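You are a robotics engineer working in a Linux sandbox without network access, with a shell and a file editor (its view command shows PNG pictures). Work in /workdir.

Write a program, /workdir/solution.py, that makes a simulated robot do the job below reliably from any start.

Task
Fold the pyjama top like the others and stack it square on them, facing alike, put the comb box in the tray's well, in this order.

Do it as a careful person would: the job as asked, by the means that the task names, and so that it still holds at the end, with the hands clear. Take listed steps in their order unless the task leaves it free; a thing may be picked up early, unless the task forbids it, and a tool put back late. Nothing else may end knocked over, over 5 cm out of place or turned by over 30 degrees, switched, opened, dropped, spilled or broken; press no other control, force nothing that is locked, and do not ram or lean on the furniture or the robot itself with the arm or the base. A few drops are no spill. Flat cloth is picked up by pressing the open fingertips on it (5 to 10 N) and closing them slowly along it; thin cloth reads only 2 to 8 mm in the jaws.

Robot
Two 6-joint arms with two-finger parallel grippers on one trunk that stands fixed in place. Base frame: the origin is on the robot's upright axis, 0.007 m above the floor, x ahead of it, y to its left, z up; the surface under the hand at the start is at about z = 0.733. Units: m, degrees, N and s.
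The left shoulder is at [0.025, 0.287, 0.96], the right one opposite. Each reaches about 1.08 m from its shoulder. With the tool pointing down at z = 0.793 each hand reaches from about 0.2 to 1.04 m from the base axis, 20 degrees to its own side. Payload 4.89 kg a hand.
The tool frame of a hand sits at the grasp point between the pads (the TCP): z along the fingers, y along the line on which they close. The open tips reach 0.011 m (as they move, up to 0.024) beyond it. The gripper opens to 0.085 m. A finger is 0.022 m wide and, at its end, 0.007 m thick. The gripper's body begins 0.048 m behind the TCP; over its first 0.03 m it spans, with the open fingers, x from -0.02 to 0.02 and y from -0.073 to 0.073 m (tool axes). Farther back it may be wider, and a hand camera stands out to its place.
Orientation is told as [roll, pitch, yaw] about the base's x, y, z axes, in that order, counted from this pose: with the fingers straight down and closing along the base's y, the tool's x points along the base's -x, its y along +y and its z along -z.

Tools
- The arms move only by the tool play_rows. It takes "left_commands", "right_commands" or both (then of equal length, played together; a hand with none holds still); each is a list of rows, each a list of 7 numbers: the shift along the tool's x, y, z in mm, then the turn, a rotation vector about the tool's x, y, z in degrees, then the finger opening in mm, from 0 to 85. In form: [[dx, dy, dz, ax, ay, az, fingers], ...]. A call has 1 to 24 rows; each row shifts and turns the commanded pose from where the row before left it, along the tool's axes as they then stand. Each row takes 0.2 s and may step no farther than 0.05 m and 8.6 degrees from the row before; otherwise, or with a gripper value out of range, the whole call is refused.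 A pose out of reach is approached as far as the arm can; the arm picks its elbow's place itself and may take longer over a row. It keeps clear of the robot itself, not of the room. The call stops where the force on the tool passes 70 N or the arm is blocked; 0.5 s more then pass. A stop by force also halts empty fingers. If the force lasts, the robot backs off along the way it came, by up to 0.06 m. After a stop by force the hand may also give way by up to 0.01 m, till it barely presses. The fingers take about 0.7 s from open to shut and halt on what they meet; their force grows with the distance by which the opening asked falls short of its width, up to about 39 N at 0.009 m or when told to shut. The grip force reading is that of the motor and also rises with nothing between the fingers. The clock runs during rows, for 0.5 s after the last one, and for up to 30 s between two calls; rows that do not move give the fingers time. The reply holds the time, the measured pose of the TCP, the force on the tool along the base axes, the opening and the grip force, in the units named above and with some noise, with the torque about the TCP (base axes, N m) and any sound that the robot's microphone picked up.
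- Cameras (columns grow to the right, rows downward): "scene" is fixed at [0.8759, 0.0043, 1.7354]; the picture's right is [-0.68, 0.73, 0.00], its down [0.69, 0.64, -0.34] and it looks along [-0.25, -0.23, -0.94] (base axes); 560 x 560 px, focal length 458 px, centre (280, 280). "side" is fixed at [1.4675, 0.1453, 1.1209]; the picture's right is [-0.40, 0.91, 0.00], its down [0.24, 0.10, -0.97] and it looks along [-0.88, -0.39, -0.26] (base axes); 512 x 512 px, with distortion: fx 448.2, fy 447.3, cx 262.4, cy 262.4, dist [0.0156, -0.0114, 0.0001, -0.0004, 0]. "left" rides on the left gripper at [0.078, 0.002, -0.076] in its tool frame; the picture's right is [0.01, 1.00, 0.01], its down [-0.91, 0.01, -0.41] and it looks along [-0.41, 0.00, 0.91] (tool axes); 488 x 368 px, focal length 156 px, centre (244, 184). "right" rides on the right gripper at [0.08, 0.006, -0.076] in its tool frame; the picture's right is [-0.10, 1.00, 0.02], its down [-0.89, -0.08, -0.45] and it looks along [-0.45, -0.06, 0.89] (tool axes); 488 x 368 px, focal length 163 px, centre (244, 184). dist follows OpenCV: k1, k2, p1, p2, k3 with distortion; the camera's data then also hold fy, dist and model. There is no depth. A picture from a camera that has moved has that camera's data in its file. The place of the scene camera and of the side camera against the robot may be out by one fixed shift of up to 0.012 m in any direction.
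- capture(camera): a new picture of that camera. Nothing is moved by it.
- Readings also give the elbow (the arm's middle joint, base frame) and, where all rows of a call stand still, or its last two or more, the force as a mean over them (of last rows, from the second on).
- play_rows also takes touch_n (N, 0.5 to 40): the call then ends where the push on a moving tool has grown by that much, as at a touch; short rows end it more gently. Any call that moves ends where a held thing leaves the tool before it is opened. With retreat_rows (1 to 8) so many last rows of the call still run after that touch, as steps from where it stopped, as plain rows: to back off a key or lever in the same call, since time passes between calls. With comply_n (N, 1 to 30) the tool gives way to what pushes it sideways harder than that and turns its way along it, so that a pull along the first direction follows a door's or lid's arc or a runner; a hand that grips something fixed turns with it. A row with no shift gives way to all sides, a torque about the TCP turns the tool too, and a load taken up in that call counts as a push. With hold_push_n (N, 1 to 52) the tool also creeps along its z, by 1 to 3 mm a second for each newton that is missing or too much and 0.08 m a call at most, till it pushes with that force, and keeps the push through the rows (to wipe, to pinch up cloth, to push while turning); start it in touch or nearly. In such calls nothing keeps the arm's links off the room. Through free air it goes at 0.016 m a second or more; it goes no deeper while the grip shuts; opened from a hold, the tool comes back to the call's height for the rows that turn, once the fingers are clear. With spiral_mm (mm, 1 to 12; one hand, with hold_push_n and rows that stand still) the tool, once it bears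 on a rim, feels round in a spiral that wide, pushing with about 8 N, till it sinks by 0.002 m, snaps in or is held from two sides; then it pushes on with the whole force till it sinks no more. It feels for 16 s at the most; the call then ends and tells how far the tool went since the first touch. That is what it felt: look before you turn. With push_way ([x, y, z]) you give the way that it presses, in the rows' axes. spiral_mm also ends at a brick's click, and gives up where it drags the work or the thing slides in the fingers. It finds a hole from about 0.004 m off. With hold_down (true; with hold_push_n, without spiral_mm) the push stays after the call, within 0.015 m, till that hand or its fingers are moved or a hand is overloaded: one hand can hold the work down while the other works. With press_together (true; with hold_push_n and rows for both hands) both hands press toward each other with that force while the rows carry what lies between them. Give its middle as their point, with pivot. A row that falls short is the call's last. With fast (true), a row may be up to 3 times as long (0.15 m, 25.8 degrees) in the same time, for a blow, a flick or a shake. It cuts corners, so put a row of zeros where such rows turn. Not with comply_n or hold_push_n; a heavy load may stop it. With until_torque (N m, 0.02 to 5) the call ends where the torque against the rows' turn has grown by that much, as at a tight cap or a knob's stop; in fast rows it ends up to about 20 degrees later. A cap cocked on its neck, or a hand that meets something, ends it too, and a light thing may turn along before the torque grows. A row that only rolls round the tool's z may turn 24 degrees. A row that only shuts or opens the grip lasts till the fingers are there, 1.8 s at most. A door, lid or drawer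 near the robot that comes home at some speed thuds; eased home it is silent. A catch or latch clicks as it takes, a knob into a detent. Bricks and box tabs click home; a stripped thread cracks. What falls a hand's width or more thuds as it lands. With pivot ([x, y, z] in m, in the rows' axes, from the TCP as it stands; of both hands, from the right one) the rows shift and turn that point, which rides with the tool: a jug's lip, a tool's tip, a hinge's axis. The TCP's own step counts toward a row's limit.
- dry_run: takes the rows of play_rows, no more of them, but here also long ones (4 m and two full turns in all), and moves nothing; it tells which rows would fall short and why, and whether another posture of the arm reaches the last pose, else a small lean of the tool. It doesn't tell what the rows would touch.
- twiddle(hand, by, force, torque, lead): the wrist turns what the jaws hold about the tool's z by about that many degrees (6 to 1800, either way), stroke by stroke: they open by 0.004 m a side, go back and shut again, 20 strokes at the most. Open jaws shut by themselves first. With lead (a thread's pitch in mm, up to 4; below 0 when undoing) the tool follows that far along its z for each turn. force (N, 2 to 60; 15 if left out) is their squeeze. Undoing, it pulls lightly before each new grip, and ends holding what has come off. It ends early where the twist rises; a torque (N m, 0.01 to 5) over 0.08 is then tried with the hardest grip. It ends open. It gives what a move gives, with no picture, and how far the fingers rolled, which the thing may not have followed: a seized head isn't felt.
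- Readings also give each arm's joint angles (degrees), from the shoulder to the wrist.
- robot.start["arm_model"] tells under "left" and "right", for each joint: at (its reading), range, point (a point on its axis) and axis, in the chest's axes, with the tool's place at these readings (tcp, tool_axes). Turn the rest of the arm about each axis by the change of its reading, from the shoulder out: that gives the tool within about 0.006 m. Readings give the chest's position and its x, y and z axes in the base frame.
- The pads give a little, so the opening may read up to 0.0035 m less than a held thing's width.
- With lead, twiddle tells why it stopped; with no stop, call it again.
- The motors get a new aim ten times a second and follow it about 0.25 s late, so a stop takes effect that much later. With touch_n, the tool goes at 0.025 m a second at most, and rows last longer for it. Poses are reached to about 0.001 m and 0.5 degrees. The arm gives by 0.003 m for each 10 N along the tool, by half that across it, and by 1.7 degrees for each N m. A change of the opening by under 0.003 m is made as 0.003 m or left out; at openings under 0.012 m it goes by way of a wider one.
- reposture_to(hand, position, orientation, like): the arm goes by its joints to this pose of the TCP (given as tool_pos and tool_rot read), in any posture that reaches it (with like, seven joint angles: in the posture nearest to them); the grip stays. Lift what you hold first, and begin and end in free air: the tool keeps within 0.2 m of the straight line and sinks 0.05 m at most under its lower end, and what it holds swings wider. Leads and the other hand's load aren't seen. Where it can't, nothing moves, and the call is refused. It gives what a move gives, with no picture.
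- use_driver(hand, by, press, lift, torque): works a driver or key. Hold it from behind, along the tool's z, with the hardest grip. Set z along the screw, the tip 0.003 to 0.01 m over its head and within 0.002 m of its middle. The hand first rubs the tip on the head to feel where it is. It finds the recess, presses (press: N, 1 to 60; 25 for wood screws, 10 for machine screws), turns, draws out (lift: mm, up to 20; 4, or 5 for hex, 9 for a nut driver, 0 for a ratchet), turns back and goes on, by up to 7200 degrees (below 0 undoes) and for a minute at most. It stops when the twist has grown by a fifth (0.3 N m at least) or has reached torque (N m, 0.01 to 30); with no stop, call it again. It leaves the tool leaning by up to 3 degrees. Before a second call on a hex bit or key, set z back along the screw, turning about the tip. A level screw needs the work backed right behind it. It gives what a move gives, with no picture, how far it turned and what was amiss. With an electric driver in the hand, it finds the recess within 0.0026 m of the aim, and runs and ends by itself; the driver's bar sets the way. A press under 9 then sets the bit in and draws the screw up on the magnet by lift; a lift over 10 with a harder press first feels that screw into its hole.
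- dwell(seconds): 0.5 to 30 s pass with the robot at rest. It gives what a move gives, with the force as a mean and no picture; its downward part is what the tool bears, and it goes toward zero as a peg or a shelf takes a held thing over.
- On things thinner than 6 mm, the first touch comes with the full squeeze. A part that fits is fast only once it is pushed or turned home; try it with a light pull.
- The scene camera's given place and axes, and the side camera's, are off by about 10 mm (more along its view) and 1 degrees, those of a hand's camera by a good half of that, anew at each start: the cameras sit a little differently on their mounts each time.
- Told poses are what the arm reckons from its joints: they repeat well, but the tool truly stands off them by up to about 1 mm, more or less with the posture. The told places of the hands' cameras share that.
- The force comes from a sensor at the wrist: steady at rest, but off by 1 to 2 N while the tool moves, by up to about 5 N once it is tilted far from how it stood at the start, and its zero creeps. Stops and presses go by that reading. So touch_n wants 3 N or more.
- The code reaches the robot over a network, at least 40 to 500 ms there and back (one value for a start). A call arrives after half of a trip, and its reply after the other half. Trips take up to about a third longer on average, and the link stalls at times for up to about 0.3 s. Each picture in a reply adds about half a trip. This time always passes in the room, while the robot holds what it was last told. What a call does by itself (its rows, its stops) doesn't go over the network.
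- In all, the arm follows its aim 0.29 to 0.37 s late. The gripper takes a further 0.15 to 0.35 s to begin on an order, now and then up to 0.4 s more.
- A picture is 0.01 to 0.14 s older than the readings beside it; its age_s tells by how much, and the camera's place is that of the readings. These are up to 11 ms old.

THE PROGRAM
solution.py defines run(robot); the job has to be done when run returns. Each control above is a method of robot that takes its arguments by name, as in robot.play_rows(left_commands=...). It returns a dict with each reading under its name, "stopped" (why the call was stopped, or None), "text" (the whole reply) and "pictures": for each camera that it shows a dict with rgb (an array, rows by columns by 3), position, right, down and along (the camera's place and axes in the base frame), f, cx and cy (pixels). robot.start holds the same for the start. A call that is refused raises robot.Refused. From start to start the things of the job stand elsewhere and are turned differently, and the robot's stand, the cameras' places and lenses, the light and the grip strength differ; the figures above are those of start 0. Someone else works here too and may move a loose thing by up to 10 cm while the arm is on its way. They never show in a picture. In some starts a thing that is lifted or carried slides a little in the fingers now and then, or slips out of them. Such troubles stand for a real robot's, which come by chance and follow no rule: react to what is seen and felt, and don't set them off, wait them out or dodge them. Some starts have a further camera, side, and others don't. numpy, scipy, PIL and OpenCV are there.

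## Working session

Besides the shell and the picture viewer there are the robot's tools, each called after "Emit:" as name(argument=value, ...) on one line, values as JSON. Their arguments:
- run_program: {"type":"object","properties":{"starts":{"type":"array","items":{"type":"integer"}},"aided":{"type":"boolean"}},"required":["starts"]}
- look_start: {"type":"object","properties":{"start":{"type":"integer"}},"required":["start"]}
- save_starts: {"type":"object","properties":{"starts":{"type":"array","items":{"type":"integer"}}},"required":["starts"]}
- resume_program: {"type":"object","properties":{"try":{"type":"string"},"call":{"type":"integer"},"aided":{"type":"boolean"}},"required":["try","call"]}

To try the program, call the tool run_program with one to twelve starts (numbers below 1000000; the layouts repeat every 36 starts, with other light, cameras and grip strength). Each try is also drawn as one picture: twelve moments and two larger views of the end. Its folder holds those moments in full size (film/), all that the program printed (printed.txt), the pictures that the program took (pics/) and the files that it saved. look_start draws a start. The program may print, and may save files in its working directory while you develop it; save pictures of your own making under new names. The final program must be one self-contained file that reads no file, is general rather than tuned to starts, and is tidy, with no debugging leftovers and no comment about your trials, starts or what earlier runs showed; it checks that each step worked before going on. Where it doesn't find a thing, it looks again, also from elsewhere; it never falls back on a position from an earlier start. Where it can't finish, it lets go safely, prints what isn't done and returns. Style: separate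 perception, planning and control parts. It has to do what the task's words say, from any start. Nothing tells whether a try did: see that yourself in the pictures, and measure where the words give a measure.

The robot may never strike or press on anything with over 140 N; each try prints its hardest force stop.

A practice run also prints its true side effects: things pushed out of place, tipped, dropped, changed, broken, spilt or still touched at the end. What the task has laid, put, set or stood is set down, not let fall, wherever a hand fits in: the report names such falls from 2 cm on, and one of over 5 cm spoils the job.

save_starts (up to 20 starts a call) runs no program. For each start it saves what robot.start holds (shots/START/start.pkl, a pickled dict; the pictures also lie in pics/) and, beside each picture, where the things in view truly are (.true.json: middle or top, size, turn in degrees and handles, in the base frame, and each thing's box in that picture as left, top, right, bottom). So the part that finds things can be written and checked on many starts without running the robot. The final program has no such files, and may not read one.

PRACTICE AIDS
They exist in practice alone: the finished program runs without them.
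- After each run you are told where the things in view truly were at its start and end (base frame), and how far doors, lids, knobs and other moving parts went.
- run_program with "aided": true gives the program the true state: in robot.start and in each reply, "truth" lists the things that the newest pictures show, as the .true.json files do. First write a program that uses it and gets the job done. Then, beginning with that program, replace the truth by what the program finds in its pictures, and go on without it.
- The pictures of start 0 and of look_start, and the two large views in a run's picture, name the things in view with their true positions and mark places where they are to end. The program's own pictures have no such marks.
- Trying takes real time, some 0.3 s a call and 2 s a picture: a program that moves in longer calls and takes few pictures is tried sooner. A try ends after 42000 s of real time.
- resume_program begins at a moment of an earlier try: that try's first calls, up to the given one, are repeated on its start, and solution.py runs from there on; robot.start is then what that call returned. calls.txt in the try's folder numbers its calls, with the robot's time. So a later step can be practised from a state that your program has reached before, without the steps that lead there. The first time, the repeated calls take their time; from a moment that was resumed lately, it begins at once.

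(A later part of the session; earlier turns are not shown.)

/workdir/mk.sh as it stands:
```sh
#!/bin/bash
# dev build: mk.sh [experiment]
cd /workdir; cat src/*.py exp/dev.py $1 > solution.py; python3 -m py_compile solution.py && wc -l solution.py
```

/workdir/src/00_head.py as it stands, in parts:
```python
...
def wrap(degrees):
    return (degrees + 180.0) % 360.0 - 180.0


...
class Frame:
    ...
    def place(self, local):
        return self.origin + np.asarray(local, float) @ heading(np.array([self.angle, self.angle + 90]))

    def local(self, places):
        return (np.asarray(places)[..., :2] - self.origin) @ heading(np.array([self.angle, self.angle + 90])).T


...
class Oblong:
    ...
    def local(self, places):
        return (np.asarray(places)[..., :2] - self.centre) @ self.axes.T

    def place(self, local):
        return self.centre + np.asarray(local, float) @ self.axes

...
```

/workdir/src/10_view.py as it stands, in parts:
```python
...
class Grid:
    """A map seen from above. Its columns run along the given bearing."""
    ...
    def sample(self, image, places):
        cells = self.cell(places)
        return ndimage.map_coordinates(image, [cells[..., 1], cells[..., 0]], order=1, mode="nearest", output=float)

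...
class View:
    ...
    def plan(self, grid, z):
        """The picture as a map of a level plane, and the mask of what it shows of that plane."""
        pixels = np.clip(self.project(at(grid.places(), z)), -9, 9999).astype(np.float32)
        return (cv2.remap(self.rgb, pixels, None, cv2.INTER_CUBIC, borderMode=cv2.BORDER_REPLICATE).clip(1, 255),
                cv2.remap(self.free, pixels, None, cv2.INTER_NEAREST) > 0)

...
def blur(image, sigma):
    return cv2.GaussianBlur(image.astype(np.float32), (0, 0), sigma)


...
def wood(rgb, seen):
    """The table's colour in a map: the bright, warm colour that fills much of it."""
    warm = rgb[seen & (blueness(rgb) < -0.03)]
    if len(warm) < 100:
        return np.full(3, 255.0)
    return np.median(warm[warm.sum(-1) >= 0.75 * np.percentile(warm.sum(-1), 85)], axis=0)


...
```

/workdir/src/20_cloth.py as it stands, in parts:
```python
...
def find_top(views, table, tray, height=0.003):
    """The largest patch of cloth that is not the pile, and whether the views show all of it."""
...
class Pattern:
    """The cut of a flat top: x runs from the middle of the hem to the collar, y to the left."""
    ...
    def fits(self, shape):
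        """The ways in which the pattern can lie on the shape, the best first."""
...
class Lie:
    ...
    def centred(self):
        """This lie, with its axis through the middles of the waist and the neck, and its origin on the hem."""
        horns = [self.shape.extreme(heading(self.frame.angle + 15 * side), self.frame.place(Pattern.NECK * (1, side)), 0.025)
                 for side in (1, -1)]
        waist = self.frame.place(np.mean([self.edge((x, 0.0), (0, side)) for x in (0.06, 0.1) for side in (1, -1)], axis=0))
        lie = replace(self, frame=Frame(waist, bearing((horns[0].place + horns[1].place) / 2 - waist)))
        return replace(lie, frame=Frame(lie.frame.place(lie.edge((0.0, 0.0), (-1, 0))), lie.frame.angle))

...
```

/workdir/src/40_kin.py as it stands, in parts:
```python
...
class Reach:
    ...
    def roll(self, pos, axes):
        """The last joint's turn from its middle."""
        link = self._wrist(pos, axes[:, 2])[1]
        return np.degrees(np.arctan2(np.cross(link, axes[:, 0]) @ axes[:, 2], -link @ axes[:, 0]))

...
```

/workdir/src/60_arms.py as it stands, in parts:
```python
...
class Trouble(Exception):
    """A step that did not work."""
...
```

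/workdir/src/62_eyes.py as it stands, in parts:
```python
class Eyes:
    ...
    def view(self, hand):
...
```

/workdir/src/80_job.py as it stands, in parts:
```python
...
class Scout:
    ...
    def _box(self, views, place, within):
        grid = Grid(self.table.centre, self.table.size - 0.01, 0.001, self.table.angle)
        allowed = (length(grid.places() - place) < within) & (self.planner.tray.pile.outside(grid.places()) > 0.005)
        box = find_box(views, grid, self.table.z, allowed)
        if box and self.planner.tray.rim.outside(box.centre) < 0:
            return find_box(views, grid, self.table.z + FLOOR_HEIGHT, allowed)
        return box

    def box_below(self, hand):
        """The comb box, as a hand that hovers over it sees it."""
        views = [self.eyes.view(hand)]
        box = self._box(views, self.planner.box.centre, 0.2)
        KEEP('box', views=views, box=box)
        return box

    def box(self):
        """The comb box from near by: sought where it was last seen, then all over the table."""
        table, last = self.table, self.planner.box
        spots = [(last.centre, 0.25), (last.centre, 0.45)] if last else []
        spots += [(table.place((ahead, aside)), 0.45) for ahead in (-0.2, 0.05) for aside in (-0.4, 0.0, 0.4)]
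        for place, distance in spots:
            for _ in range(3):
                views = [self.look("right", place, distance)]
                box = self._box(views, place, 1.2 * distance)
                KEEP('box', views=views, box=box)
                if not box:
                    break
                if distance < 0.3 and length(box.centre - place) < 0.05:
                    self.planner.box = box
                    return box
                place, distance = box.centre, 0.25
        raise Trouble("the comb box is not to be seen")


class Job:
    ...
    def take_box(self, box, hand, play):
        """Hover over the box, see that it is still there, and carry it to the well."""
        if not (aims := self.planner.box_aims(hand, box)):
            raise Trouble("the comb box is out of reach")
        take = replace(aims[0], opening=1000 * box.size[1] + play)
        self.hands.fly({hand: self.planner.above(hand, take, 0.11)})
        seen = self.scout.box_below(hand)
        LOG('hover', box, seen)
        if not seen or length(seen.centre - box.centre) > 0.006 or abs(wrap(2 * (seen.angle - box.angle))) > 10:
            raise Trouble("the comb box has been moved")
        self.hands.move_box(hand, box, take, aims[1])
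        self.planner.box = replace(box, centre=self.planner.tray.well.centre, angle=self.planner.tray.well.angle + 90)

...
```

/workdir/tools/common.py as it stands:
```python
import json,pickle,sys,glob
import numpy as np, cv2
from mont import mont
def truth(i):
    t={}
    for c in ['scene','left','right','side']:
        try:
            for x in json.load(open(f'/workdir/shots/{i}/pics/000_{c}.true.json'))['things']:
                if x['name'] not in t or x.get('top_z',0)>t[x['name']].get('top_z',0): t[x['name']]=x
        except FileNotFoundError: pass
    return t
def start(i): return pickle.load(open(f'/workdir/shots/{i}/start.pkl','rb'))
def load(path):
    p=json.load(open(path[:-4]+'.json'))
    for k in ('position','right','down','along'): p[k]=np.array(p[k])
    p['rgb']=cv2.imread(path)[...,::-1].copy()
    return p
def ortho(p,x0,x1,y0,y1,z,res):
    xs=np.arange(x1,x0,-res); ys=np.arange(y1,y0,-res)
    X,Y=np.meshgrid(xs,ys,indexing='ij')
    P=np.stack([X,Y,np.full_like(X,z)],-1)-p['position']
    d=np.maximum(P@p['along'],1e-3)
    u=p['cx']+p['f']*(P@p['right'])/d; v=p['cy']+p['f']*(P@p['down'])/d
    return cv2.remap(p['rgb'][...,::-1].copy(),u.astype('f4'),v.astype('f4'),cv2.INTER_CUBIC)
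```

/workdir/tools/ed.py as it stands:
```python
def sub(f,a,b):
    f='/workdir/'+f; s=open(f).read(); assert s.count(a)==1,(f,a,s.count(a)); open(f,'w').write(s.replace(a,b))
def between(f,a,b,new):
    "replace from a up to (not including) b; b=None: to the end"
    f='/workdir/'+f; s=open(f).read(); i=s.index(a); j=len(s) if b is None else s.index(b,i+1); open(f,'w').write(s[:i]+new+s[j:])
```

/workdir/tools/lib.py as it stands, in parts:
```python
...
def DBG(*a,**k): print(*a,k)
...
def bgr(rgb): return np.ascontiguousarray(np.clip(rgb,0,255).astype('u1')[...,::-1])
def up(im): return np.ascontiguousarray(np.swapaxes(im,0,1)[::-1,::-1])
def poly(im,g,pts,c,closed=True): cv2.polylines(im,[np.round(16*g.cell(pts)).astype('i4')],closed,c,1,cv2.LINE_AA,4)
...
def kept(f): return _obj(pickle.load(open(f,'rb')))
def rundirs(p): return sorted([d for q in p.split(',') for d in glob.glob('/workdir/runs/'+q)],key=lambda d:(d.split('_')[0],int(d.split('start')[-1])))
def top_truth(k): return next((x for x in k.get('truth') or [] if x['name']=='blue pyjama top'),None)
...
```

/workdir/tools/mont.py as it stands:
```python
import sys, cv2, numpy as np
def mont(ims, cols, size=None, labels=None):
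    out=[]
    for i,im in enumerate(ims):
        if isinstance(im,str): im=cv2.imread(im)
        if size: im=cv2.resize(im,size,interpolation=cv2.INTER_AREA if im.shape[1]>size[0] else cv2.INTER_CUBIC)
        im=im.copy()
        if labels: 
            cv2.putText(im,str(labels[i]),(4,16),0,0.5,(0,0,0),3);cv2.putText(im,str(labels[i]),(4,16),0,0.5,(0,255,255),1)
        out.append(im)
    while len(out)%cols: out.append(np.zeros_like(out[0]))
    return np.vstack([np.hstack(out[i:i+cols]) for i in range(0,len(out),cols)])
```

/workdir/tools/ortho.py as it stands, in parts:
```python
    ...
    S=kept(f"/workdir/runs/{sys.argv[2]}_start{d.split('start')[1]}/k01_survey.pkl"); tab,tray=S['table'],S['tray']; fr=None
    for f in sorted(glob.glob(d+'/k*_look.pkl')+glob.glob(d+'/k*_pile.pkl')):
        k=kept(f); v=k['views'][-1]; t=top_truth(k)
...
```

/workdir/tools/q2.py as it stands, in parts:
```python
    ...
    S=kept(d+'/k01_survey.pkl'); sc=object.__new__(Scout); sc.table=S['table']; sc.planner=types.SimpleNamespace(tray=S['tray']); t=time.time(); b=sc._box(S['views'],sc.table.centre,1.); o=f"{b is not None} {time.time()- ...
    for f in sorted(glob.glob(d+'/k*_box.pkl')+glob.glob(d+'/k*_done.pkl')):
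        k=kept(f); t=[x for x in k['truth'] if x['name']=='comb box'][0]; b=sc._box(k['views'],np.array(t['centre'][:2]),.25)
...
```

View /workdir/view/a.png

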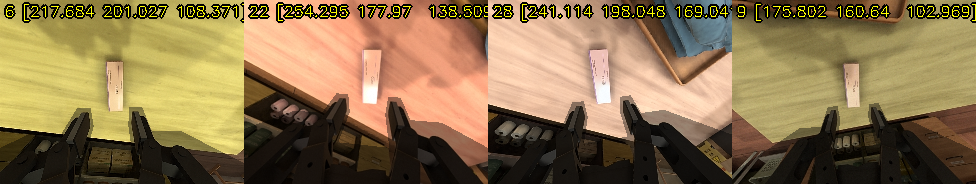

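```bash
cd /workdir/tools && python3 - <<'E'
from ed import *
open('/workdir/src/14_things.py','a').write('''

def shows_box(view, box):
    """Whether the box still lies where it did: paler just inside its outline than just outside, be it in shade or not."""
    grid = Grid(box.centre, 0.16, 0.001)
    blue = blur(view.plan(grid, box.z)[0][..., 2], 1.0)
    inside, outside = (grid.sample(blue, np.linspace(corners, np.roll(corners, 1, axis=0), 12)[2:-2])
                       for corners in (box.corners(-0.004), box.corners(0.004)))
    DBG(sides=np.median(inside / outside, axis=0))
    return np.median(inside / outside, axis=0).min() > 1.07
''')
between('src/80_job.py','    def box_below(','    def box(self','')
between('src/80_job.py','        seen = self.scout.box_below','            raise Trouble("the comb box has been','''        if not shows_box(self.scout.eyes.view(hand), box):
''')
from lib import *
import types
for d in rundirs('017_*'):
    fs=sorted(glob.glob(d+'/k*_box.pkl'))
    if len(fs)>1: k=kept(fs[1]); b=k['box']; print(d[-2:],shows_box(k['views'][0],b),shows_box(k['views'][0],replace(b,centre=b.place((.01,0)))))
E
```

```text
{'sides': array([1.943, 1.894, 1.427, 1.718])}
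{'sides': array([0.788, 1.893, 1.   , 1.718])}
t0 True False
{'sides': array([1.76 , 2.66 , 2.234, 2.055])}
{'sides': array([0.96 , 2.572, 0.996, 2.024])}
t2 True False
{'sides': array([2.386, 2.31 , 1.743, 2.053])}
{'sides': array([0.678, 2.189, 1.003, 2.037])}
t5 True False
{'sides': array([2.106, 1.857, 1.579, 1.857])}
{'sides': array([0.66 , 1.728, 1.004, 1.749])}
t6 True False
{'sides': array([2.387, 2.314, 1.775, 2.143])}
{'sides': array([0.69 , 2.326, 1.004, 1.991])}
t7 True False
{'sides': array([1.795, 2.36 , 1.741, 2.119])}
{'sides': array([0.709, 2.35 , 0.981, 2.061])}
t9 True False
{'sides': array([3.002, 2.958, 2.308, 2.319])}
{'sides': array([0.746, 2.826, 0.996, 2.331])}
17 True False
{'sides': array([1.898, 2.411, 2.161, 2.044])}
{'sides': array([1.002, 2.34 , 0.991, 2.063])}
21 True False
{'sides': array([1.948, 1.653, 1.805, 2.131])}
{'sides': array([0.768, 1.594, 1.032, 1.88 ])}
22 True False
{'sides': array([2.378, 3.939, 3.321, 2.858])}
{'sides': array([0.951, 3.774, 0.996, 2.869])}
26 True False
{'sides': array([1.004, 1.694, 1.468, 1.733])}
{'sides': array([0.999, 1.626, 1.003, 1.777])}
28 False False
```

```bash
cd /workdir/tools && python3 - <<'E'
from ed import *
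between('src/14_things.py','def shows_box',None,'''def shows_box(view, box):
    """Whether the box still lies where it did: paler just inside its long sides than just outside, in shade or not."""
    grid = Grid(box.centre, 0.16, 0.001)
    blue = blur(view.plan(grid, box.z)[0][..., 2], 1.0)
    sides = np.array(list(product(np.linspace(-0.4, 0.4, 12), (-0.5, 0.5))))
    inside, outside = (grid.sample(blue, box.place(sides * (box.size + (0.0, wider)))) for wider in (-0.008, 0.008))
    DBG(sides=np.percentile(inside / outside, 15))
    return np.percentile(inside / outside, 15) > 1.1
''')
E
cd .. && ./mk.sh
```

```text
1971 solution.py
```

Emit:
run_program(starts=[73,74,75,77,80,83,85,92,94,99,100,103], aided=true)

```text
start 73: the program ran to its end; ended at 648 s after 327 calls; force stops 0; side effects: guest comb broken; picture: runs/024_start73/film.png
truly, at the start (base frame, m): blue pyjama top middle [0.809, -0.012, 0.765], its own corners (two of the hem, then the upper outer ends) [[0.91, 0.005, 0.734], [0.819, 0.022, 0.732], [0.753, 0.069, 0.735], [0.829, -0.111, 0.732]], the middle of its top edge [0.71, -0.038, 0.741], 23% lying open; comb box middle [0.834, -0.574, 0.74], turned -104.0 degrees; tray's well top [0.699, -0.316, 0.736], turned -92.0 degrees
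truly, at the end (base frame, m): blue pyjama top middle [0.85, -0.32, 0.785], its own corners (two of the hem, then the upper outer ends) [[0.947, -0.33, 0.784], [0.935, -0.359, 0.787], [0.849, -0.268, 0.788], [0.826, -0.337, 0.778]], the middle of its top edge [0.939, -0.304, 0.791], 27% lying open; comb box middle [0.699, -0.316, 0.745], turned -91.0 degrees; tray's well top [0.698, -0.317, 0.736], turned -92.0 degrees; folded pyjama top middle [0.849, -0.32, 0.763]; bamboo tray middle [0.828, -0.321, 0.741], turned -92.0 degrees; folded pyjama top middle [0.857, -0.322, 0.745]
Trying again: stopped in row 20 (left hand): the held thing left the tool; the commanded pose is now the measured one.
Trying again: stopped in row 5 (right hand): the held thing left the tool; the commanded pose is now the measured one.

start 74: the program ran to its end; ended at 306 s after 156 calls; force stops 0; side effects: none; picture: runs/024_start74/film.png
truly, at the start (base frame, m): blue pyjama top middle [0.793, 0.105, 0.762], its own corners (two of the hem, then the upper outer ends) [[0.705, 0.119, 0.732], [0.743, 0.079, 0.732], [0.854, 0.147, 0.732], [0.707, 0.177, 0.732]], the middle of its top edge [0.807, 0.185, 0.738], 23% lying open; comb box middle [0.867, -0.437, 0.74], turned -111.0 degrees; tray's well top [0.828, -0.105, 0.735], turned -132.0 degrees; folded pyjama top middle [0.951, -0.213, 0.764]; bamboo tray middle [0.926, -0.193, 0.74], turned -132.0 degrees; folded pyjama top middle [0.952, -0.217, 0.745]
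truly, at the end (base frame, m): blue pyjama top middle [0.936, -0.209, 0.785], its own corners (two of the hem, then the upper outer ends) [[0.992, -0.254, 0.785], [0.994, -0.296, 0.79], [0.965, -0.199, 0.792], [0.938, -0.241, 0.787]], the middle of its top edge [1.005, -0.267, 0.79], 28% lying open; comb box middle [0.829, -0.104, 0.745], turned -133.0 degrees; tray's well top [0.827, -0.106, 0.735], turned -133.0 degrees; folded pyjama top middle [0.944, -0.209, 0.762]; bamboo tray middle [0.924, -0.195, 0.74], turned -133.0 degrees; folded pyjama top middle [0.948, -0.216, 0.744]
The top is on the pile, but not neatly: a part sticks out.

start 75: the program ran to its end; ended at 994 s after 459 calls; force stops 0; side effects: none; picture: runs/024_start75/film.png
truly, at the start (base frame, m): blue pyjama top middle [0.872, 0.066, 0.774], its own corners (two of the hem, then the upper outer ends) [[0.973, 0.078, 0.743], [0.884, 0.1, 0.741], [0.82, 0.151, 0.744], [0.886, -0.034, 0.741]], the middle of its top edge [0.772, 0.047, 0.75], 23% lying open; comb box middle [0.857, -0.499, 0.749], turned -85.0 degrees; tray's well top [0.767, -0.202, 0.745], turned -118.0 degrees
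truly, at the end (base frame, m): blue pyjama top middle [0.922, -0.268, 0.795], its own corners (two of the hem, then the upper outer ends) [[1.031, -0.313, 0.789], [0.961, -0.355, 0.801], [0.929, -0.254, 0.801], [0.925, -0.302, 0.788]], the middle of its top edge [1.017, -0.28, 0.8], 28% lying open; comb box middle [0.771, -0.199, 0.754], turned 62.0 degrees; tray's well top [0.772, -0.198, 0.745], turned -119.0 degrees; folded pyjama top middle [0.914, -0.275, 0.772]; bamboo tray middle [0.891, -0.263, 0.75], turned -119.0 degrees; folded pyjama top middle [0.919, -0.28, 0.754]
Trying again: the top is badly folded: its size is wrong.
Trying again: the top is badly folded: its collar is off the middle.
Trying again: the cloth slipped out.
The top is on the pile, but not neatly: its collar is off the middle.

start 77: the program ran to its end; ended at 331 s after 173 calls; force stops 0; side effects: none; picture: runs/024_start77/film.png
truly, at the start (base frame, m): blue pyjama top middle [0.751, -0.108, 0.767], its own corners (two of the hem, then the upper outer ends) [[0.794, -0.021, 0.748], [0.708, -0.119, 0.757], [0.692, -0.069, 0.774], [0.765, -0.17, 0.743]], the middle of its top edge [0.636, -0.157, 0.752], 21% lying open; comb box middle [0.729, -0.665, 0.751], turned -112.0 degrees; tray's well top [0.647, -0.368, 0.747], turned -102.0 degrees; folded pyjama top middle [0.808, -0.402, 0.776]; bamboo tray middle [0.776, -0.397, 0.752], turned -102.0 degrees; folded pyjama top middle [0.811, -0.405, 0.756]
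truly, at the end (base frame, m): blue pyjama top middle [0.795, -0.399, 0.799], its own corners (two of the hem, then the upper outer ends) [[0.868, -0.406, 0.802], [0.869, -0.445, 0.801], [0.843, -0.378, 0.801], [0.783, -0.407, 0.79]], the middle of its top edge [0.885, -0.423, 0.813], 27% lying open; comb box middle [0.649, -0.371, 0.756], turned 78.0 degrees; tray's well top [0.649, -0.369, 0.747], turned -102.0 degrees; folded pyjama top middle [0.805, -0.401, 0.774]; bamboo tray middle [0.778, -0.396, 0.752], turned -102.0 degrees; folded pyjama top middle [0.811, -0.404, 0.756]
Trying again: the fingers missed the comb box.

start 80: the program ran to its end; ended at 858 s after 385 calls; force stops 0; side effects: none; picture: runs/024_start80/film.png
truly, at the start (base frame, m): blue pyjama top middle [0.772, 0.084, 0.778], its own corners (two of the hem, then the upper outer ends) [[0.794, 0.128, 0.748], [0.743, 0.091, 0.748], [0.674, 0.058, 0.747], [0.858, 0.065, 0.747]], the middle of its top edge [0.746, -0.03, 0.756], 22% lying open; comb box middle [0.903, -0.519, 0.755], turned -81.0 degrees; tray's well top [0.716, -0.184, 0.752], turned -86.0 degrees; bamboo tray middle [0.843, -0.175, 0.757], turned -86.0 degrees; folded pyjama top middle [0.874, -0.171, 0.781]; folded pyjama top middle [0.878, -0.173, 0.761]
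truly, at the end (base frame, m): blue pyjama top middle [0.871, -0.169, 0.799], its own corners (two of the hem, then the upper outer ends) [[0.968, -0.156, 0.783], [0.962, -0.193, 0.787], [0.89, -0.121, 0.806], [0.857, -0.188, 0.794]], the middle of its top edge [0.96, -0.138, 0.801], 28% lying open; comb box middle [0.717, -0.186, 0.761], turned 94.0 degrees; tray's well top [0.716, -0.184, 0.752], turned -86.0 degrees; folded pyjama top middle [0.858, -0.171, 0.778]; bamboo tray middle [0.844, -0.175, 0.757], turned -86.0 degrees; folded pyjama top middle [0.87, -0.173, 0.76]
Trying again: the cloth slipped out.

start 83: the program ran to its end; ended at 298 s after 157 calls; force stops 0; side effects: none; picture: runs/024_start83/film.png
truly, at the start (base frame, m): blue pyjama top middle [0.774, -0.117, 0.774], its own corners (two of the hem, then the upper outer ends) [[0.717, -0.186, 0.748], [0.775, -0.142, 0.747], [0.84, -0.185, 0.746], [0.719, -0.066, 0.746]], the middle of its top edge [0.866, -0.069, 0.759], 21% lying open; comb box middle [0.717, -0.652, 0.754], turned -77.0 degrees; tray's well top [0.712, -0.378, 0.75], turned -108.0 degrees
truly, at the end (base frame, m): blue pyjama top middle [0.852, -0.424, 0.802], its own corners (two of the hem, then the upper outer ends) [[0.935, -0.477, 0.799], [0.907, -0.479, 0.799], [0.868, -0.383, 0.803], [0.848, -0.452, 0.796]], the middle of its top edge [0.946, -0.454, 0.814], 25% lying open; comb box middle [0.71, -0.379, 0.758], turned 73.0 degrees; tray's well top [0.711, -0.377, 0.75], turned -107.0 degrees; folded pyjama top middle [0.853, -0.421, 0.777]; bamboo tray middle [0.831, -0.414, 0.755], turned -107.0 degrees; folded pyjama top middle [0.859, -0.425, 0.759]; blue welcome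 box right front ear middle [0.68, -0.34, 0.567], turned to -0.0 degrees (shut 90.0, open 0.0); blue welcome box front wall middle [0.719, -0.235, 0.567], turned to 0.0 degrees (shut 90.0, open 0.0); blue welcome box left front ear middle [0.761, -0.13, 0.567], turned to -0.0 degrees (shut 90.0, open 0.0)
truly, parts that move: blue welcome box front wall turns from 90 (shut) to 0 (open) degrees: 0 at the start, 0 to 0 on the way, 0 at the end; blue welcome box right front ear turns from 90 (shut) to 0 (open) degrees: -0 at the start, -0 to -0 on the way, -0 at the end; blue welcome box left front ear turns from 90 (shut) to 0 (open) degrees: -0 at the start, -0 to -0 on the way, -0 at the end

start 85: the program ran to its end; ended at 390 s after 183 calls; force stops 0; side effects: none; picture: runs/024_start85/film.png
truly, at the start (base frame, m): blue pyjama top middle [0.804, 0.182, 0.775], its own corners (two of the hem, then the upper outer ends) [[0.855, 0.254, 0.746], [0.798, 0.195, 0.746], [0.754, 0.242, 0.746], [0.872, 0.152, 0.746]], the middle of its top edge [0.719, 0.099, 0.757], 20% lying open; comb box middle [0.977, -0.392, 0.753], turned -58.0 degrees; tray's well top [0.811, -0.104, 0.75], turned -88.0 degrees
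truly, at the end (base frame, m): blue pyjama top middle [0.968, -0.101, 0.802], its own corners (two of the hem, then the upper outer ends) [[1.065, -0.089, 0.807], [1.067, -0.132, 0.801], [0.981, -0.056, 0.803], [0.994, -0.138, 0.8]], the middle of its top edge [1.056, -0.093, 0.812], 27% lying open; comb box middle [0.811, -0.106, 0.759], turned 93.0 degrees; tray's well top [0.81, -0.103, 0.75], turned -88.0 degrees; folded pyjama top middle [0.978, -0.095, 0.778]; bamboo tray middle [0.946, -0.098, 0.755], turned -88.0 degrees; folded pyjama top middle [0.983, -0.097, 0.759]

start 92: the program ran to its end; ended at 822 s after 396 calls; force stops 0; side effects: none; picture: runs/024_start92/film.png
truly, at the start (base frame, m): blue pyjama top middle [0.78, 0.193, 0.778], its own corners (two of the hem, then the upper outer ends) [[0.689, 0.149, 0.748], [0.78, 0.158, 0.746], [0.857, 0.131, 0.748], [0.733, 0.283, 0.745]], the middle of its top edge [0.868, 0.246, 0.755], 23% lying open; comb box middle [0.962, -0.351, 0.754], turned -65.0 degrees; tray's well top [0.755, -0.061, 0.749], turned -86.0 degrees
truly, at the end (base frame, m): blue pyjama top middle [0.904, -0.053, 0.799], its own corners (two of the hem, then the upper outer ends) [[1.007, -0.04, 0.806], [0.991, -0.093, 0.801], [0.918, -0.013, 0.802], [0.924, -0.076, 0.804]], the middle of its top edge [0.992, -0.045, 0.804], 27% lying open; comb box middle [0.753, -0.065, 0.759], turned 94.0 degrees; tray's well top [0.754, -0.061, 0.749], turned -86.0 degrees; folded pyjama top middle [0.905, -0.05, 0.776]; bamboo tray middle [0.881, -0.053, 0.754], turned -86.0 degrees; folded pyjama top middle [0.912, -0.052, 0.758]
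Trying again: the right hand caught no cloth.
Trying again: the top is badly folded: its size is wrong.
Trying again: the top is badly folded: its collar is off the middle.

start 94: the program ran to its end; ended at 822 s after 343 calls; force stops 0; side effects: none; picture: runs/024_start94/film.png
truly, at the start (base frame, m): blue pyjama top middle [0.876, 0.088, 0.781], its own corners (two of the hem, then the upper outer ends) [[0.976, 0.102, 0.75], [0.887, 0.122, 0.748], [0.822, 0.171, 0.751], [0.892, -0.012, 0.748]], the middle of its top edge [0.775, 0.066, 0.758], 23% lying open; comb box middle [0.847, -0.541, 0.756], turned -68.0 degrees; tray's well top [0.778, -0.259, 0.752], turned -98.0 degrees; folded pyjama top middle [0.933, -0.28, 0.781]; bamboo tray middle [0.902, -0.278, 0.756], turned -98.0 degrees; folded pyjama top middle [0.935, -0.283, 0.761]
truly, at the end (base frame, m): blue pyjama top middle [0.914, -0.273, 0.803], its own corners (two of the hem, then the upper outer ends) [[1.012, -0.27, 0.806], [0.99, -0.287, 0.802], [0.938, -0.222, 0.803], [0.915, -0.308, 0.802]], the middle of its top edge [1.003, -0.275, 0.805], 25% lying open; comb box middle [0.781, -0.26, 0.761], turned 82.0 degrees; tray's well top [0.78, -0.258, 0.752], turned -97.0 degrees; folded pyjama top middle [0.93, -0.275, 0.779]; bamboo tray middle [0.904, -0.274, 0.756], turned -97.0 degrees; folded pyjama top middle [0.936, -0.279, 0.761]
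Trying again: the top is badly folded: its size is wrong.

start 99: the program ran to its end; ended at 936 s after 411 calls; force stops 0; side effects: none; picture: runs/024_start99/film.png
truly, at the start (base frame, m): blue pyjama top middle [0.817, 0.108, 0.772], its own corners (two of the hem, then the upper outer ends) [[0.975, 0.153, 0.752], [0.764, 0.111, 0.75], [0.714, 0.169, 0.751], [0.872, 0.029, 0.75]], the middle of its top edge [0.707, 0.07, 0.763], 29% lying open; comb box middle [0.882, -0.48, 0.759], turned -119.0 degrees; tray's well top [0.802, -0.073, 0.755], turned -137.0 degrees
truly, at the end (base frame, m): blue pyjama top middle [0.901, -0.188, 0.803], its own corners (two of the hem, then the upper outer ends) [[0.947, -0.26, 0.805], [0.93, -0.273, 0.802], [0.947, -0.17, 0.813], [0.891, -0.191, 0.805]], the middle of its top edge [0.981, -0.248, 0.809], 28% lying open; comb box middle [0.801, -0.072, 0.764], turned -138.0 degrees; tray's well top [0.801, -0.073, 0.755], turned -137.0 degrees; folded pyjama top middle [0.906, -0.185, 0.781]; bamboo tray middle [0.888, -0.168, 0.76], turned -137.0 degrees; folded pyjama top middle [0.91, -0.192, 0.763]
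Trying again: the top is badly folded: a part sticks out.
The top is on the pile, but not neatly: it is not square.

start 100: the program ran to its end; ended at 1172 s after 575 calls; force stops 0; side effects: none; picture: runs/024_start100/film.png
truly, at the start (base frame, m): blue pyjama top middle [0.762, 0.269, 0.764], its own corners (two of the hem, then the upper outer ends) [[0.765, 0.389, 0.737], [0.778, 0.265, 0.76], [0.703, 0.302, 0.753], [0.813, 0.232, 0.735]], the middle of its top edge [0.667, 0.204, 0.744], 20% lying open; comb box middle [0.94, -0.233, 0.743], turned -43.0 degrees; tray's well top [0.786, -0.002, 0.739], turned -91.0 degrees; bamboo tray middle [0.922, -0.004, 0.744], turned -91.0 degrees; folded pyjama top middle [0.956, -0.002, 0.768]; folded pyjama top middle [0.959, -0.005, 0.748]
truly, at the end (base frame, m): blue pyjama top middle [0.944, -0.006, 0.791], its own corners (two of the hem, then the upper outer ends) [[1.034, 0.017, 0.789], [1.033, -0.031, 0.794], [0.962, 0.018, 0.791], [0.916, -0.028, 0.79]], the middle of its top edge [1.036, -0.019, 0.798], 26% lying open; comb box middle [0.786, -0.002, 0.748], turned 90.0 degrees; tray's well top [0.786, -0.002, 0.739], turned -91.0 degrees; folded pyjama top middle [0.95, -0.003, 0.766]; bamboo tray middle [0.922, -0.004, 0.744], turned -91.0 degrees; folded pyjama top middle [0.957, -0.005, 0.748]
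Trying again: the top's sides are not straight.
Trying again: the top is badly folded: a part sticks out.
Trying again: a pose was out of reach.
Trying again: the right hand caught no cloth.
Trying again: the top is badly folded: a part sticks out.
The top is on the pile, but not neatly: a part sticks out.

start 103: the program ran to its end; ended at 313 s after 145 calls; force stops 0; side effects: none; picture: runs/024_start103/film.png
truly, at the start (base frame, m): blue pyjama top middle [0.749, 0.293, 0.77], its own corners (two of the hem, then the upper outer ends) [[0.836, 0.347, 0.739], [0.746, 0.329, 0.737], [0.666, 0.347, 0.74], [0.805, 0.209, 0.737]], the middle of its top edge [0.667, 0.232, 0.746], 23% lying open; comb box middle [0.963, -0.288, 0.744], turned -75.0 degrees; tray's well top [0.717, -0.004, 0.741], turned -87.0 degrees
truly, at the end (base frame, m): blue pyjama top middle [0.874, 0.009, 0.792], its own corners (two of the hem, then the upper outer ends) [[0.966, 0.009, 0.795], [0.954, 0.006, 0.792], [0.903, 0.053, 0.805], [0.865, 0.002, 0.792]], the middle of its top edge [0.967, 0.018, 0.797], 26% lying open; comb box middle [0.717, -0.007, 0.749], turned 93.0 degrees; tray's well top [0.717, -0.004, 0.741], turned -87.0 degrees; folded pyjama top middle [0.883, 0.008, 0.768]; bamboo tray middle [0.854, 0.004, 0.746], turned -87.0 degrees; folded pyjama top middle [0.889, 0.005, 0.75]
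```

```bash
cd /workdir/tools && cat > stage.py <<'E'
# stage.py runs [per] [which]: per attempt: flat top, strip, packet, pile (maps)
from lib import *
import lib,re
lib.DBG=lambda *a,**k:None
PAT=Pattern(); ims=[];lab=[]; per=int(sys.argv[2]) if len(sys.argv)>2 else 2; W=(sys.argv[3] if len(sys.argv)>3 else 'flat,strip,packet,pile').split(','); px=1880//(len(W)*per)
def mp(v,c,size,ang,z,box=None):
    g=Grid(c,size,size/px,ang); im=bgr(v.plan(g,z)[0]*175/v.wood[1])
    if box is not None: poly(im,g,box,(0,255,255))
    return cv2.resize(up(im),(px,px))
def attempts(d):
    A=[];last=None;state=None
    for l in open(d+'/log.txt'):
        if m:=re.search(r'keep (\d+) (look|pile)',l):
            if m[2]=='look':
                last=int(m[1])
                if state=='half': A[-1]['packet']=last; state=None
            else:
                if not A: A.append({})
                A[-1]['pile']=int(m[1])
        w=l.split()[1] if len(l.split())>1 else ''
        if w=='area': state='area'
        if w=='fold' and (state=='area' or not A): A.append({'flat':last}); state=None
        if w=='strip': A[-1]['strip']=last
        if w=='half':
            state='half'
            if not A: A.append({})
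    return A
if __name__=='__main__':
  for d in rundirs(sys.argv[1]):
    st=d.split('start')[1]; sv=sorted(glob.glob(f'/workdir/runs/*_start{st}/k01_survey.pkl'))[-1]; S=kept(sv); tab,tray=S['table'],S['tray']
    for P in attempts(d):
      fr=None
      if not any(P.get(e) for e in W): continue
      K=lambda e:kept(glob.glob(d+f'/k{P[e]:02d}_*')[0])
      if P.get('flat') and W!=['pile']: fr=PAT.fits(find_top(K('flat')['views'],tab,tray)[0])[0].centred().frame
      for e in W:
        if P.get(e) is None: ims.append(np.zeros((px,px,3),'u1')); lab.append(st); continue
        k=K(e); v=k['views'][-1]; t=top_truth(k); h=f" h{1000*(t['top_z']-tab.z):.0f}" if t else ''
        if e=='pile': p=k['pile']; ims.append(mp(v,p.centre,.27,p.angle,p.z+.016,p.corners()))
        else:
            s,_=find_top(k['views'],tab,tray); a=wrap(2*fr.angle)/2 if fr else -10
            ims.append(mp(v,s.centre,.27,a,tab.z+.016) if e=='packet' else mp(v,fr.place((.19,0)),.46,a,tab.z+.005,fr.place([(0,.077),(.38,.077),(.38,-.077),(0,-.077)])))
        lab.append(f"{st}.{P[e]}{h}")
  cv2.imwrite('../view/a.png',mont(ims,len(W)*per,None,lab))
E
python3 stage.py '024_*' 3; grep -n -A14 "sides" ../runs/024_start73/log.txt | sed 's/l:.* r:/r:/' | cut -c1-150 | tail -16; grep " box O" ../runs/024_start73/log.txt | cut -c1-200
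```

```text
393- 4987       #314 t=627.5 stop=None  r:[0.8381, -0.575, 0.8687][-0.1, 0.2, -103.6] F[0.0, 0.1, -0.4] w0.0483 g0.2
394: 4987     {'sides': 1.5472232469460647}
395- 4988       #316 t=628.7 stop=None  r:[0.8381, -0.5757, 0.7798][0.1, -0.3, -104.1] F[0.1, 0.5, 0.0] w0.0483 g0.1
396- 4989       #317 t=630.3 stop=None  r:[0.8369, -0.5765, 0.7576][0.1, 0.2, -103.6] F[-0.3, 0.4, 0.0] w0.0483 g0.1
397- 4992       #318 t=632.8 stop=None  r:[0.837, -0.5765, 0.7576][0.1, 0.2, -103.6] F[-0.5, 0.2, 0.2] w0.0285 g1.0
398- 4996       #319 t=635.5 stop=None  r:[0.837, -0.5765, 0.7577][0.1, 0.2, -103.6] F[-0.3, 0.3, 0.2] w0.0275 g25.1
399- 5001       #320 t=638.4 stop=None  r:[0.6988, -0.3175, 0.8][-0.2, 0.2, -91.7] F[0.1, -0.2, -0.3] w0.0275 g24.7
400- 5003       #321 t=639.3 stop=None  r:[0.699, -0.3177, 0.7883][0.1, -0.4, -91.7] F[0.2, 0.0, -0.2] w0.0275 g24.9
401- 5009       #322 t=641.3 stop=stopped in row 1 (right hand): the force on the tool changed by as much as was asked; the commanded pose now lies on
402- 5017       #323 t=644.4 stop=None  r:[0.6993, -0.3177, 0.8831][0.1, 0.3, -91.7] F[0.3, 0.3, -0.1] w0.0365 g0.1
403- 5019       #324 t=646.0 stop=None  r:[0.8691, -0.3231, 1.0333][0.1, 5.1, -2.7] F[-0.2, 0.3, -0.4] w0.0851 g0.1
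404- 5020     {'follow': 0.047156255692243576, 'shift': array([0., 0.]), 'turn': 0.0}
405- 5020 keep 47 tray open [0.27]
406- 5022       #326 t=647.9 stop=None  r:[0.7638, -0.3218, 0.8965][-0.4, 10.0, -3.0] F[0.2, 0.0, -0.2] w0.0851 g0.1
407- 5023 keep 48 box open [0.27]
408- 5023 box Oblong(centre=array([ 0.7  , -0.316]), angle=88.84009341744064, size=array([0.114, 0.026]), z=0.7544080085349089) -0.0187
 4968 box Oblong(centre=array([ 0.836, -0.577]), angle=75.32628766498293, size=array([0.113, 0.03 ]), z=0.7494080085349089) 0.2297
 4984 box Oblong(centre=array([ 0.838, -0.576]), angle=76.18025364475164, size=array([0.114, 0.026]), z=0.7494080085349089) 0.23
 5023 box Oblong(centre=array([ 0.7  , -0.316]), angle=88.84009341744064, size=array([0.114, 0.026]), z=0.7544080085349089) -0.0187
```

View /workdir/view/a.png

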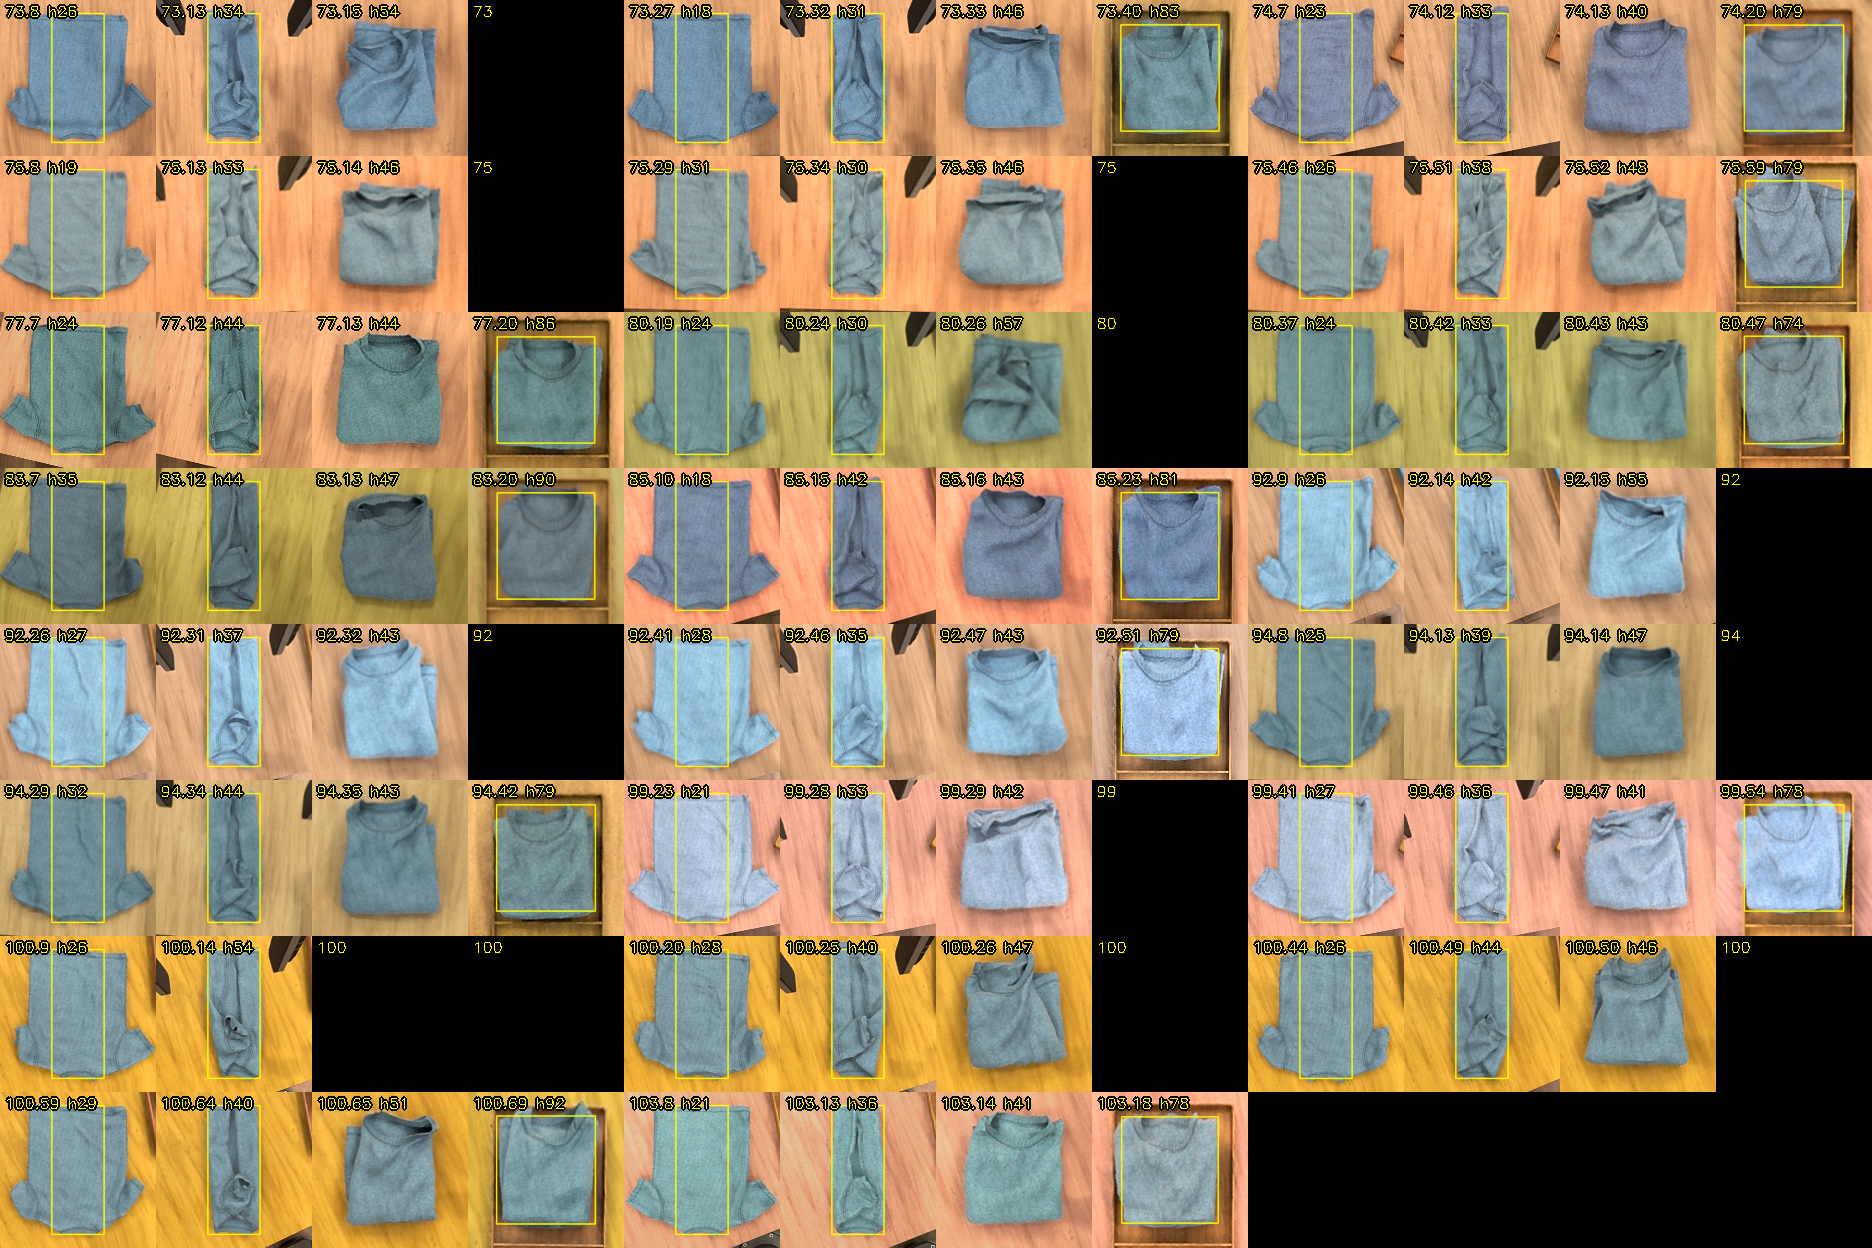

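```bash
cd /workdir/tools && python3 stage.py '024_*' 6 pile; python3 - <<'E'
from lib import *
import re
for d in rundirs('024_*'):
    L=open(d+'/log.txt').read(); k=kept(sorted(glob.glob(d+'/k*_box.pkl'))[-2]); t=[x for x in k['truth'] if x['name']=='comb box'][0]
    seg=L[L.index("{'sides'"):]; w=re.findall(r'r:.* w([\d.]+) g([\d.]+)',seg)
    k2=kept(glob.glob(d+'/k*_pile.pkl')[0]); p=k2['pile']; tt=top_truth(k2); c=p.local(np.array(tt['corners']))
    print(d.split('start')[1],t['size'],k['box'].size,[f"{1000*float(a):.1f}/{b}" for a,b in w if float(a)<.04][:6],'|',(1000*np.sort(c[:,0])).round(),(1000*np.sort(c[:,1])).round(),(1000*p.local(np.array(tt['neck']))).round())
E
```

```text
73 [0.115, 0.034, 0.017] [0.114 0.026] ['32.0/0.2', '28.5/1.0', '27.5/25.1', '27.5/24.7', '27.5/24.9', '27.5/24.9'] | [-86. -81.  91. 104.] [-81. -80.  53.  76.] [82. 18.]
74 [0.107, 0.031, 0.019] [0.106 0.029] ['31.2/0.1', '30.8/20.6', '30.8/20.5', '30.8/20.6', '30.8/20.4', '39.6/0.1'] | [-91. -90.  68.  99.] [-85. -80.  82.  85.] [80.  0.]
75 [0.103, 0.03, 0.019] [0.101 0.028] ['30.3/0.1', '29.6/6.0', '29.6/15.1', '29.6/15.1', '29.6/14.6', '29.6/15.1'] | [-77. -76.  75. 118.] [-104.  -67.   60.   75.] [90. 45.]
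77 [0.114, 0.033, 0.019] [0.114 0.031] ['32.6/0.0', '29.6/0.0', '26.9/0.0', '24.1/0.0', '20.7/0.1', '33.3/1.1'] | [-99. -90.  68.  93.] [-86. -75.  63.  87.] [80. -5.]
80 [0.102, 0.03, 0.018] [0.1   0.029] ['31.2/0.1', '29.7/4.4', '29.1/19.6', '29.1/19.3', '29.1/19.6', '29.1/19.9'] | [-80. -76. 101. 111.] [-84. -78.  55.  76.] [91. 25.]
83 [0.112, 0.032, 0.017] [0.11 0.03] ['32.9/0.1', '31.9/10.5', '31.9/11.0', '31.9/10.3', '31.9/11.0', '31.9/10.4'] | [-93. -77.  69. 109.] [-93. -68.  46.  70.] [94. -5.]
85 [0.107, 0.031, 0.017] [0.105 0.028] ['31.4/3.0', '30.7/11.1', '30.7/11.2', '30.7/10.9', '30.7/11.6', '30.7/12.0'] | [-91. -87.  95.  96.] [-87. -84.  68.  68.] [81. -1.]
92 [0.119, 0.035, 0.019] [0.118 0.033] ['35.2/0.0', '34.4/5.3', '34.0/14.5', '34.0/14.3', '34.0/15.5', '34.0/14.7'] | [-87. -82.  82. 105.] [-92. -76.  65.  84.] [87.  1.]
94 [0.115, 0.033, 0.019] [0.113 0.032] ['34.0/0.0', '33.2/11.7', '33.2/11.7', '33.2/11.7', '33.2/11.5', '33.2/11.7'] | [-99. -94.  73.  83.] [-81. -80.  68.  74.] [74.  8.]
99 [0.105, 0.03, 0.019] [0.105 0.029] ['30.8/0.0', '30.0/10.0', '30.0/9.7', '30.0/9.4', '30.0/9.5', '39.1/0.0'] | [-86. -84.  63.  79.] [-99. -78.  81.  94.] [94. 15.]
100 [0.118, 0.034, 0.018] [0.114 0.033] ['34.8/0.1', '33.5/8.3', '33.5/8.2', '33.5/7.9', '33.5/8.8'] | [-92. -85.  88.  89.] [-77. -63.  78.  82.] [ 88. -15.]
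103 [0.116, 0.034, 0.017] [0.113 0.03 ] ['33.6/6.6', '33.2/24.9', '33.2/25.3', '33.2/24.9', '33.2/24.4', '33.2/24.6'] | [-91. -89.  79.  96.] [-80. -75.  63.  75.] [88.  5.]
```

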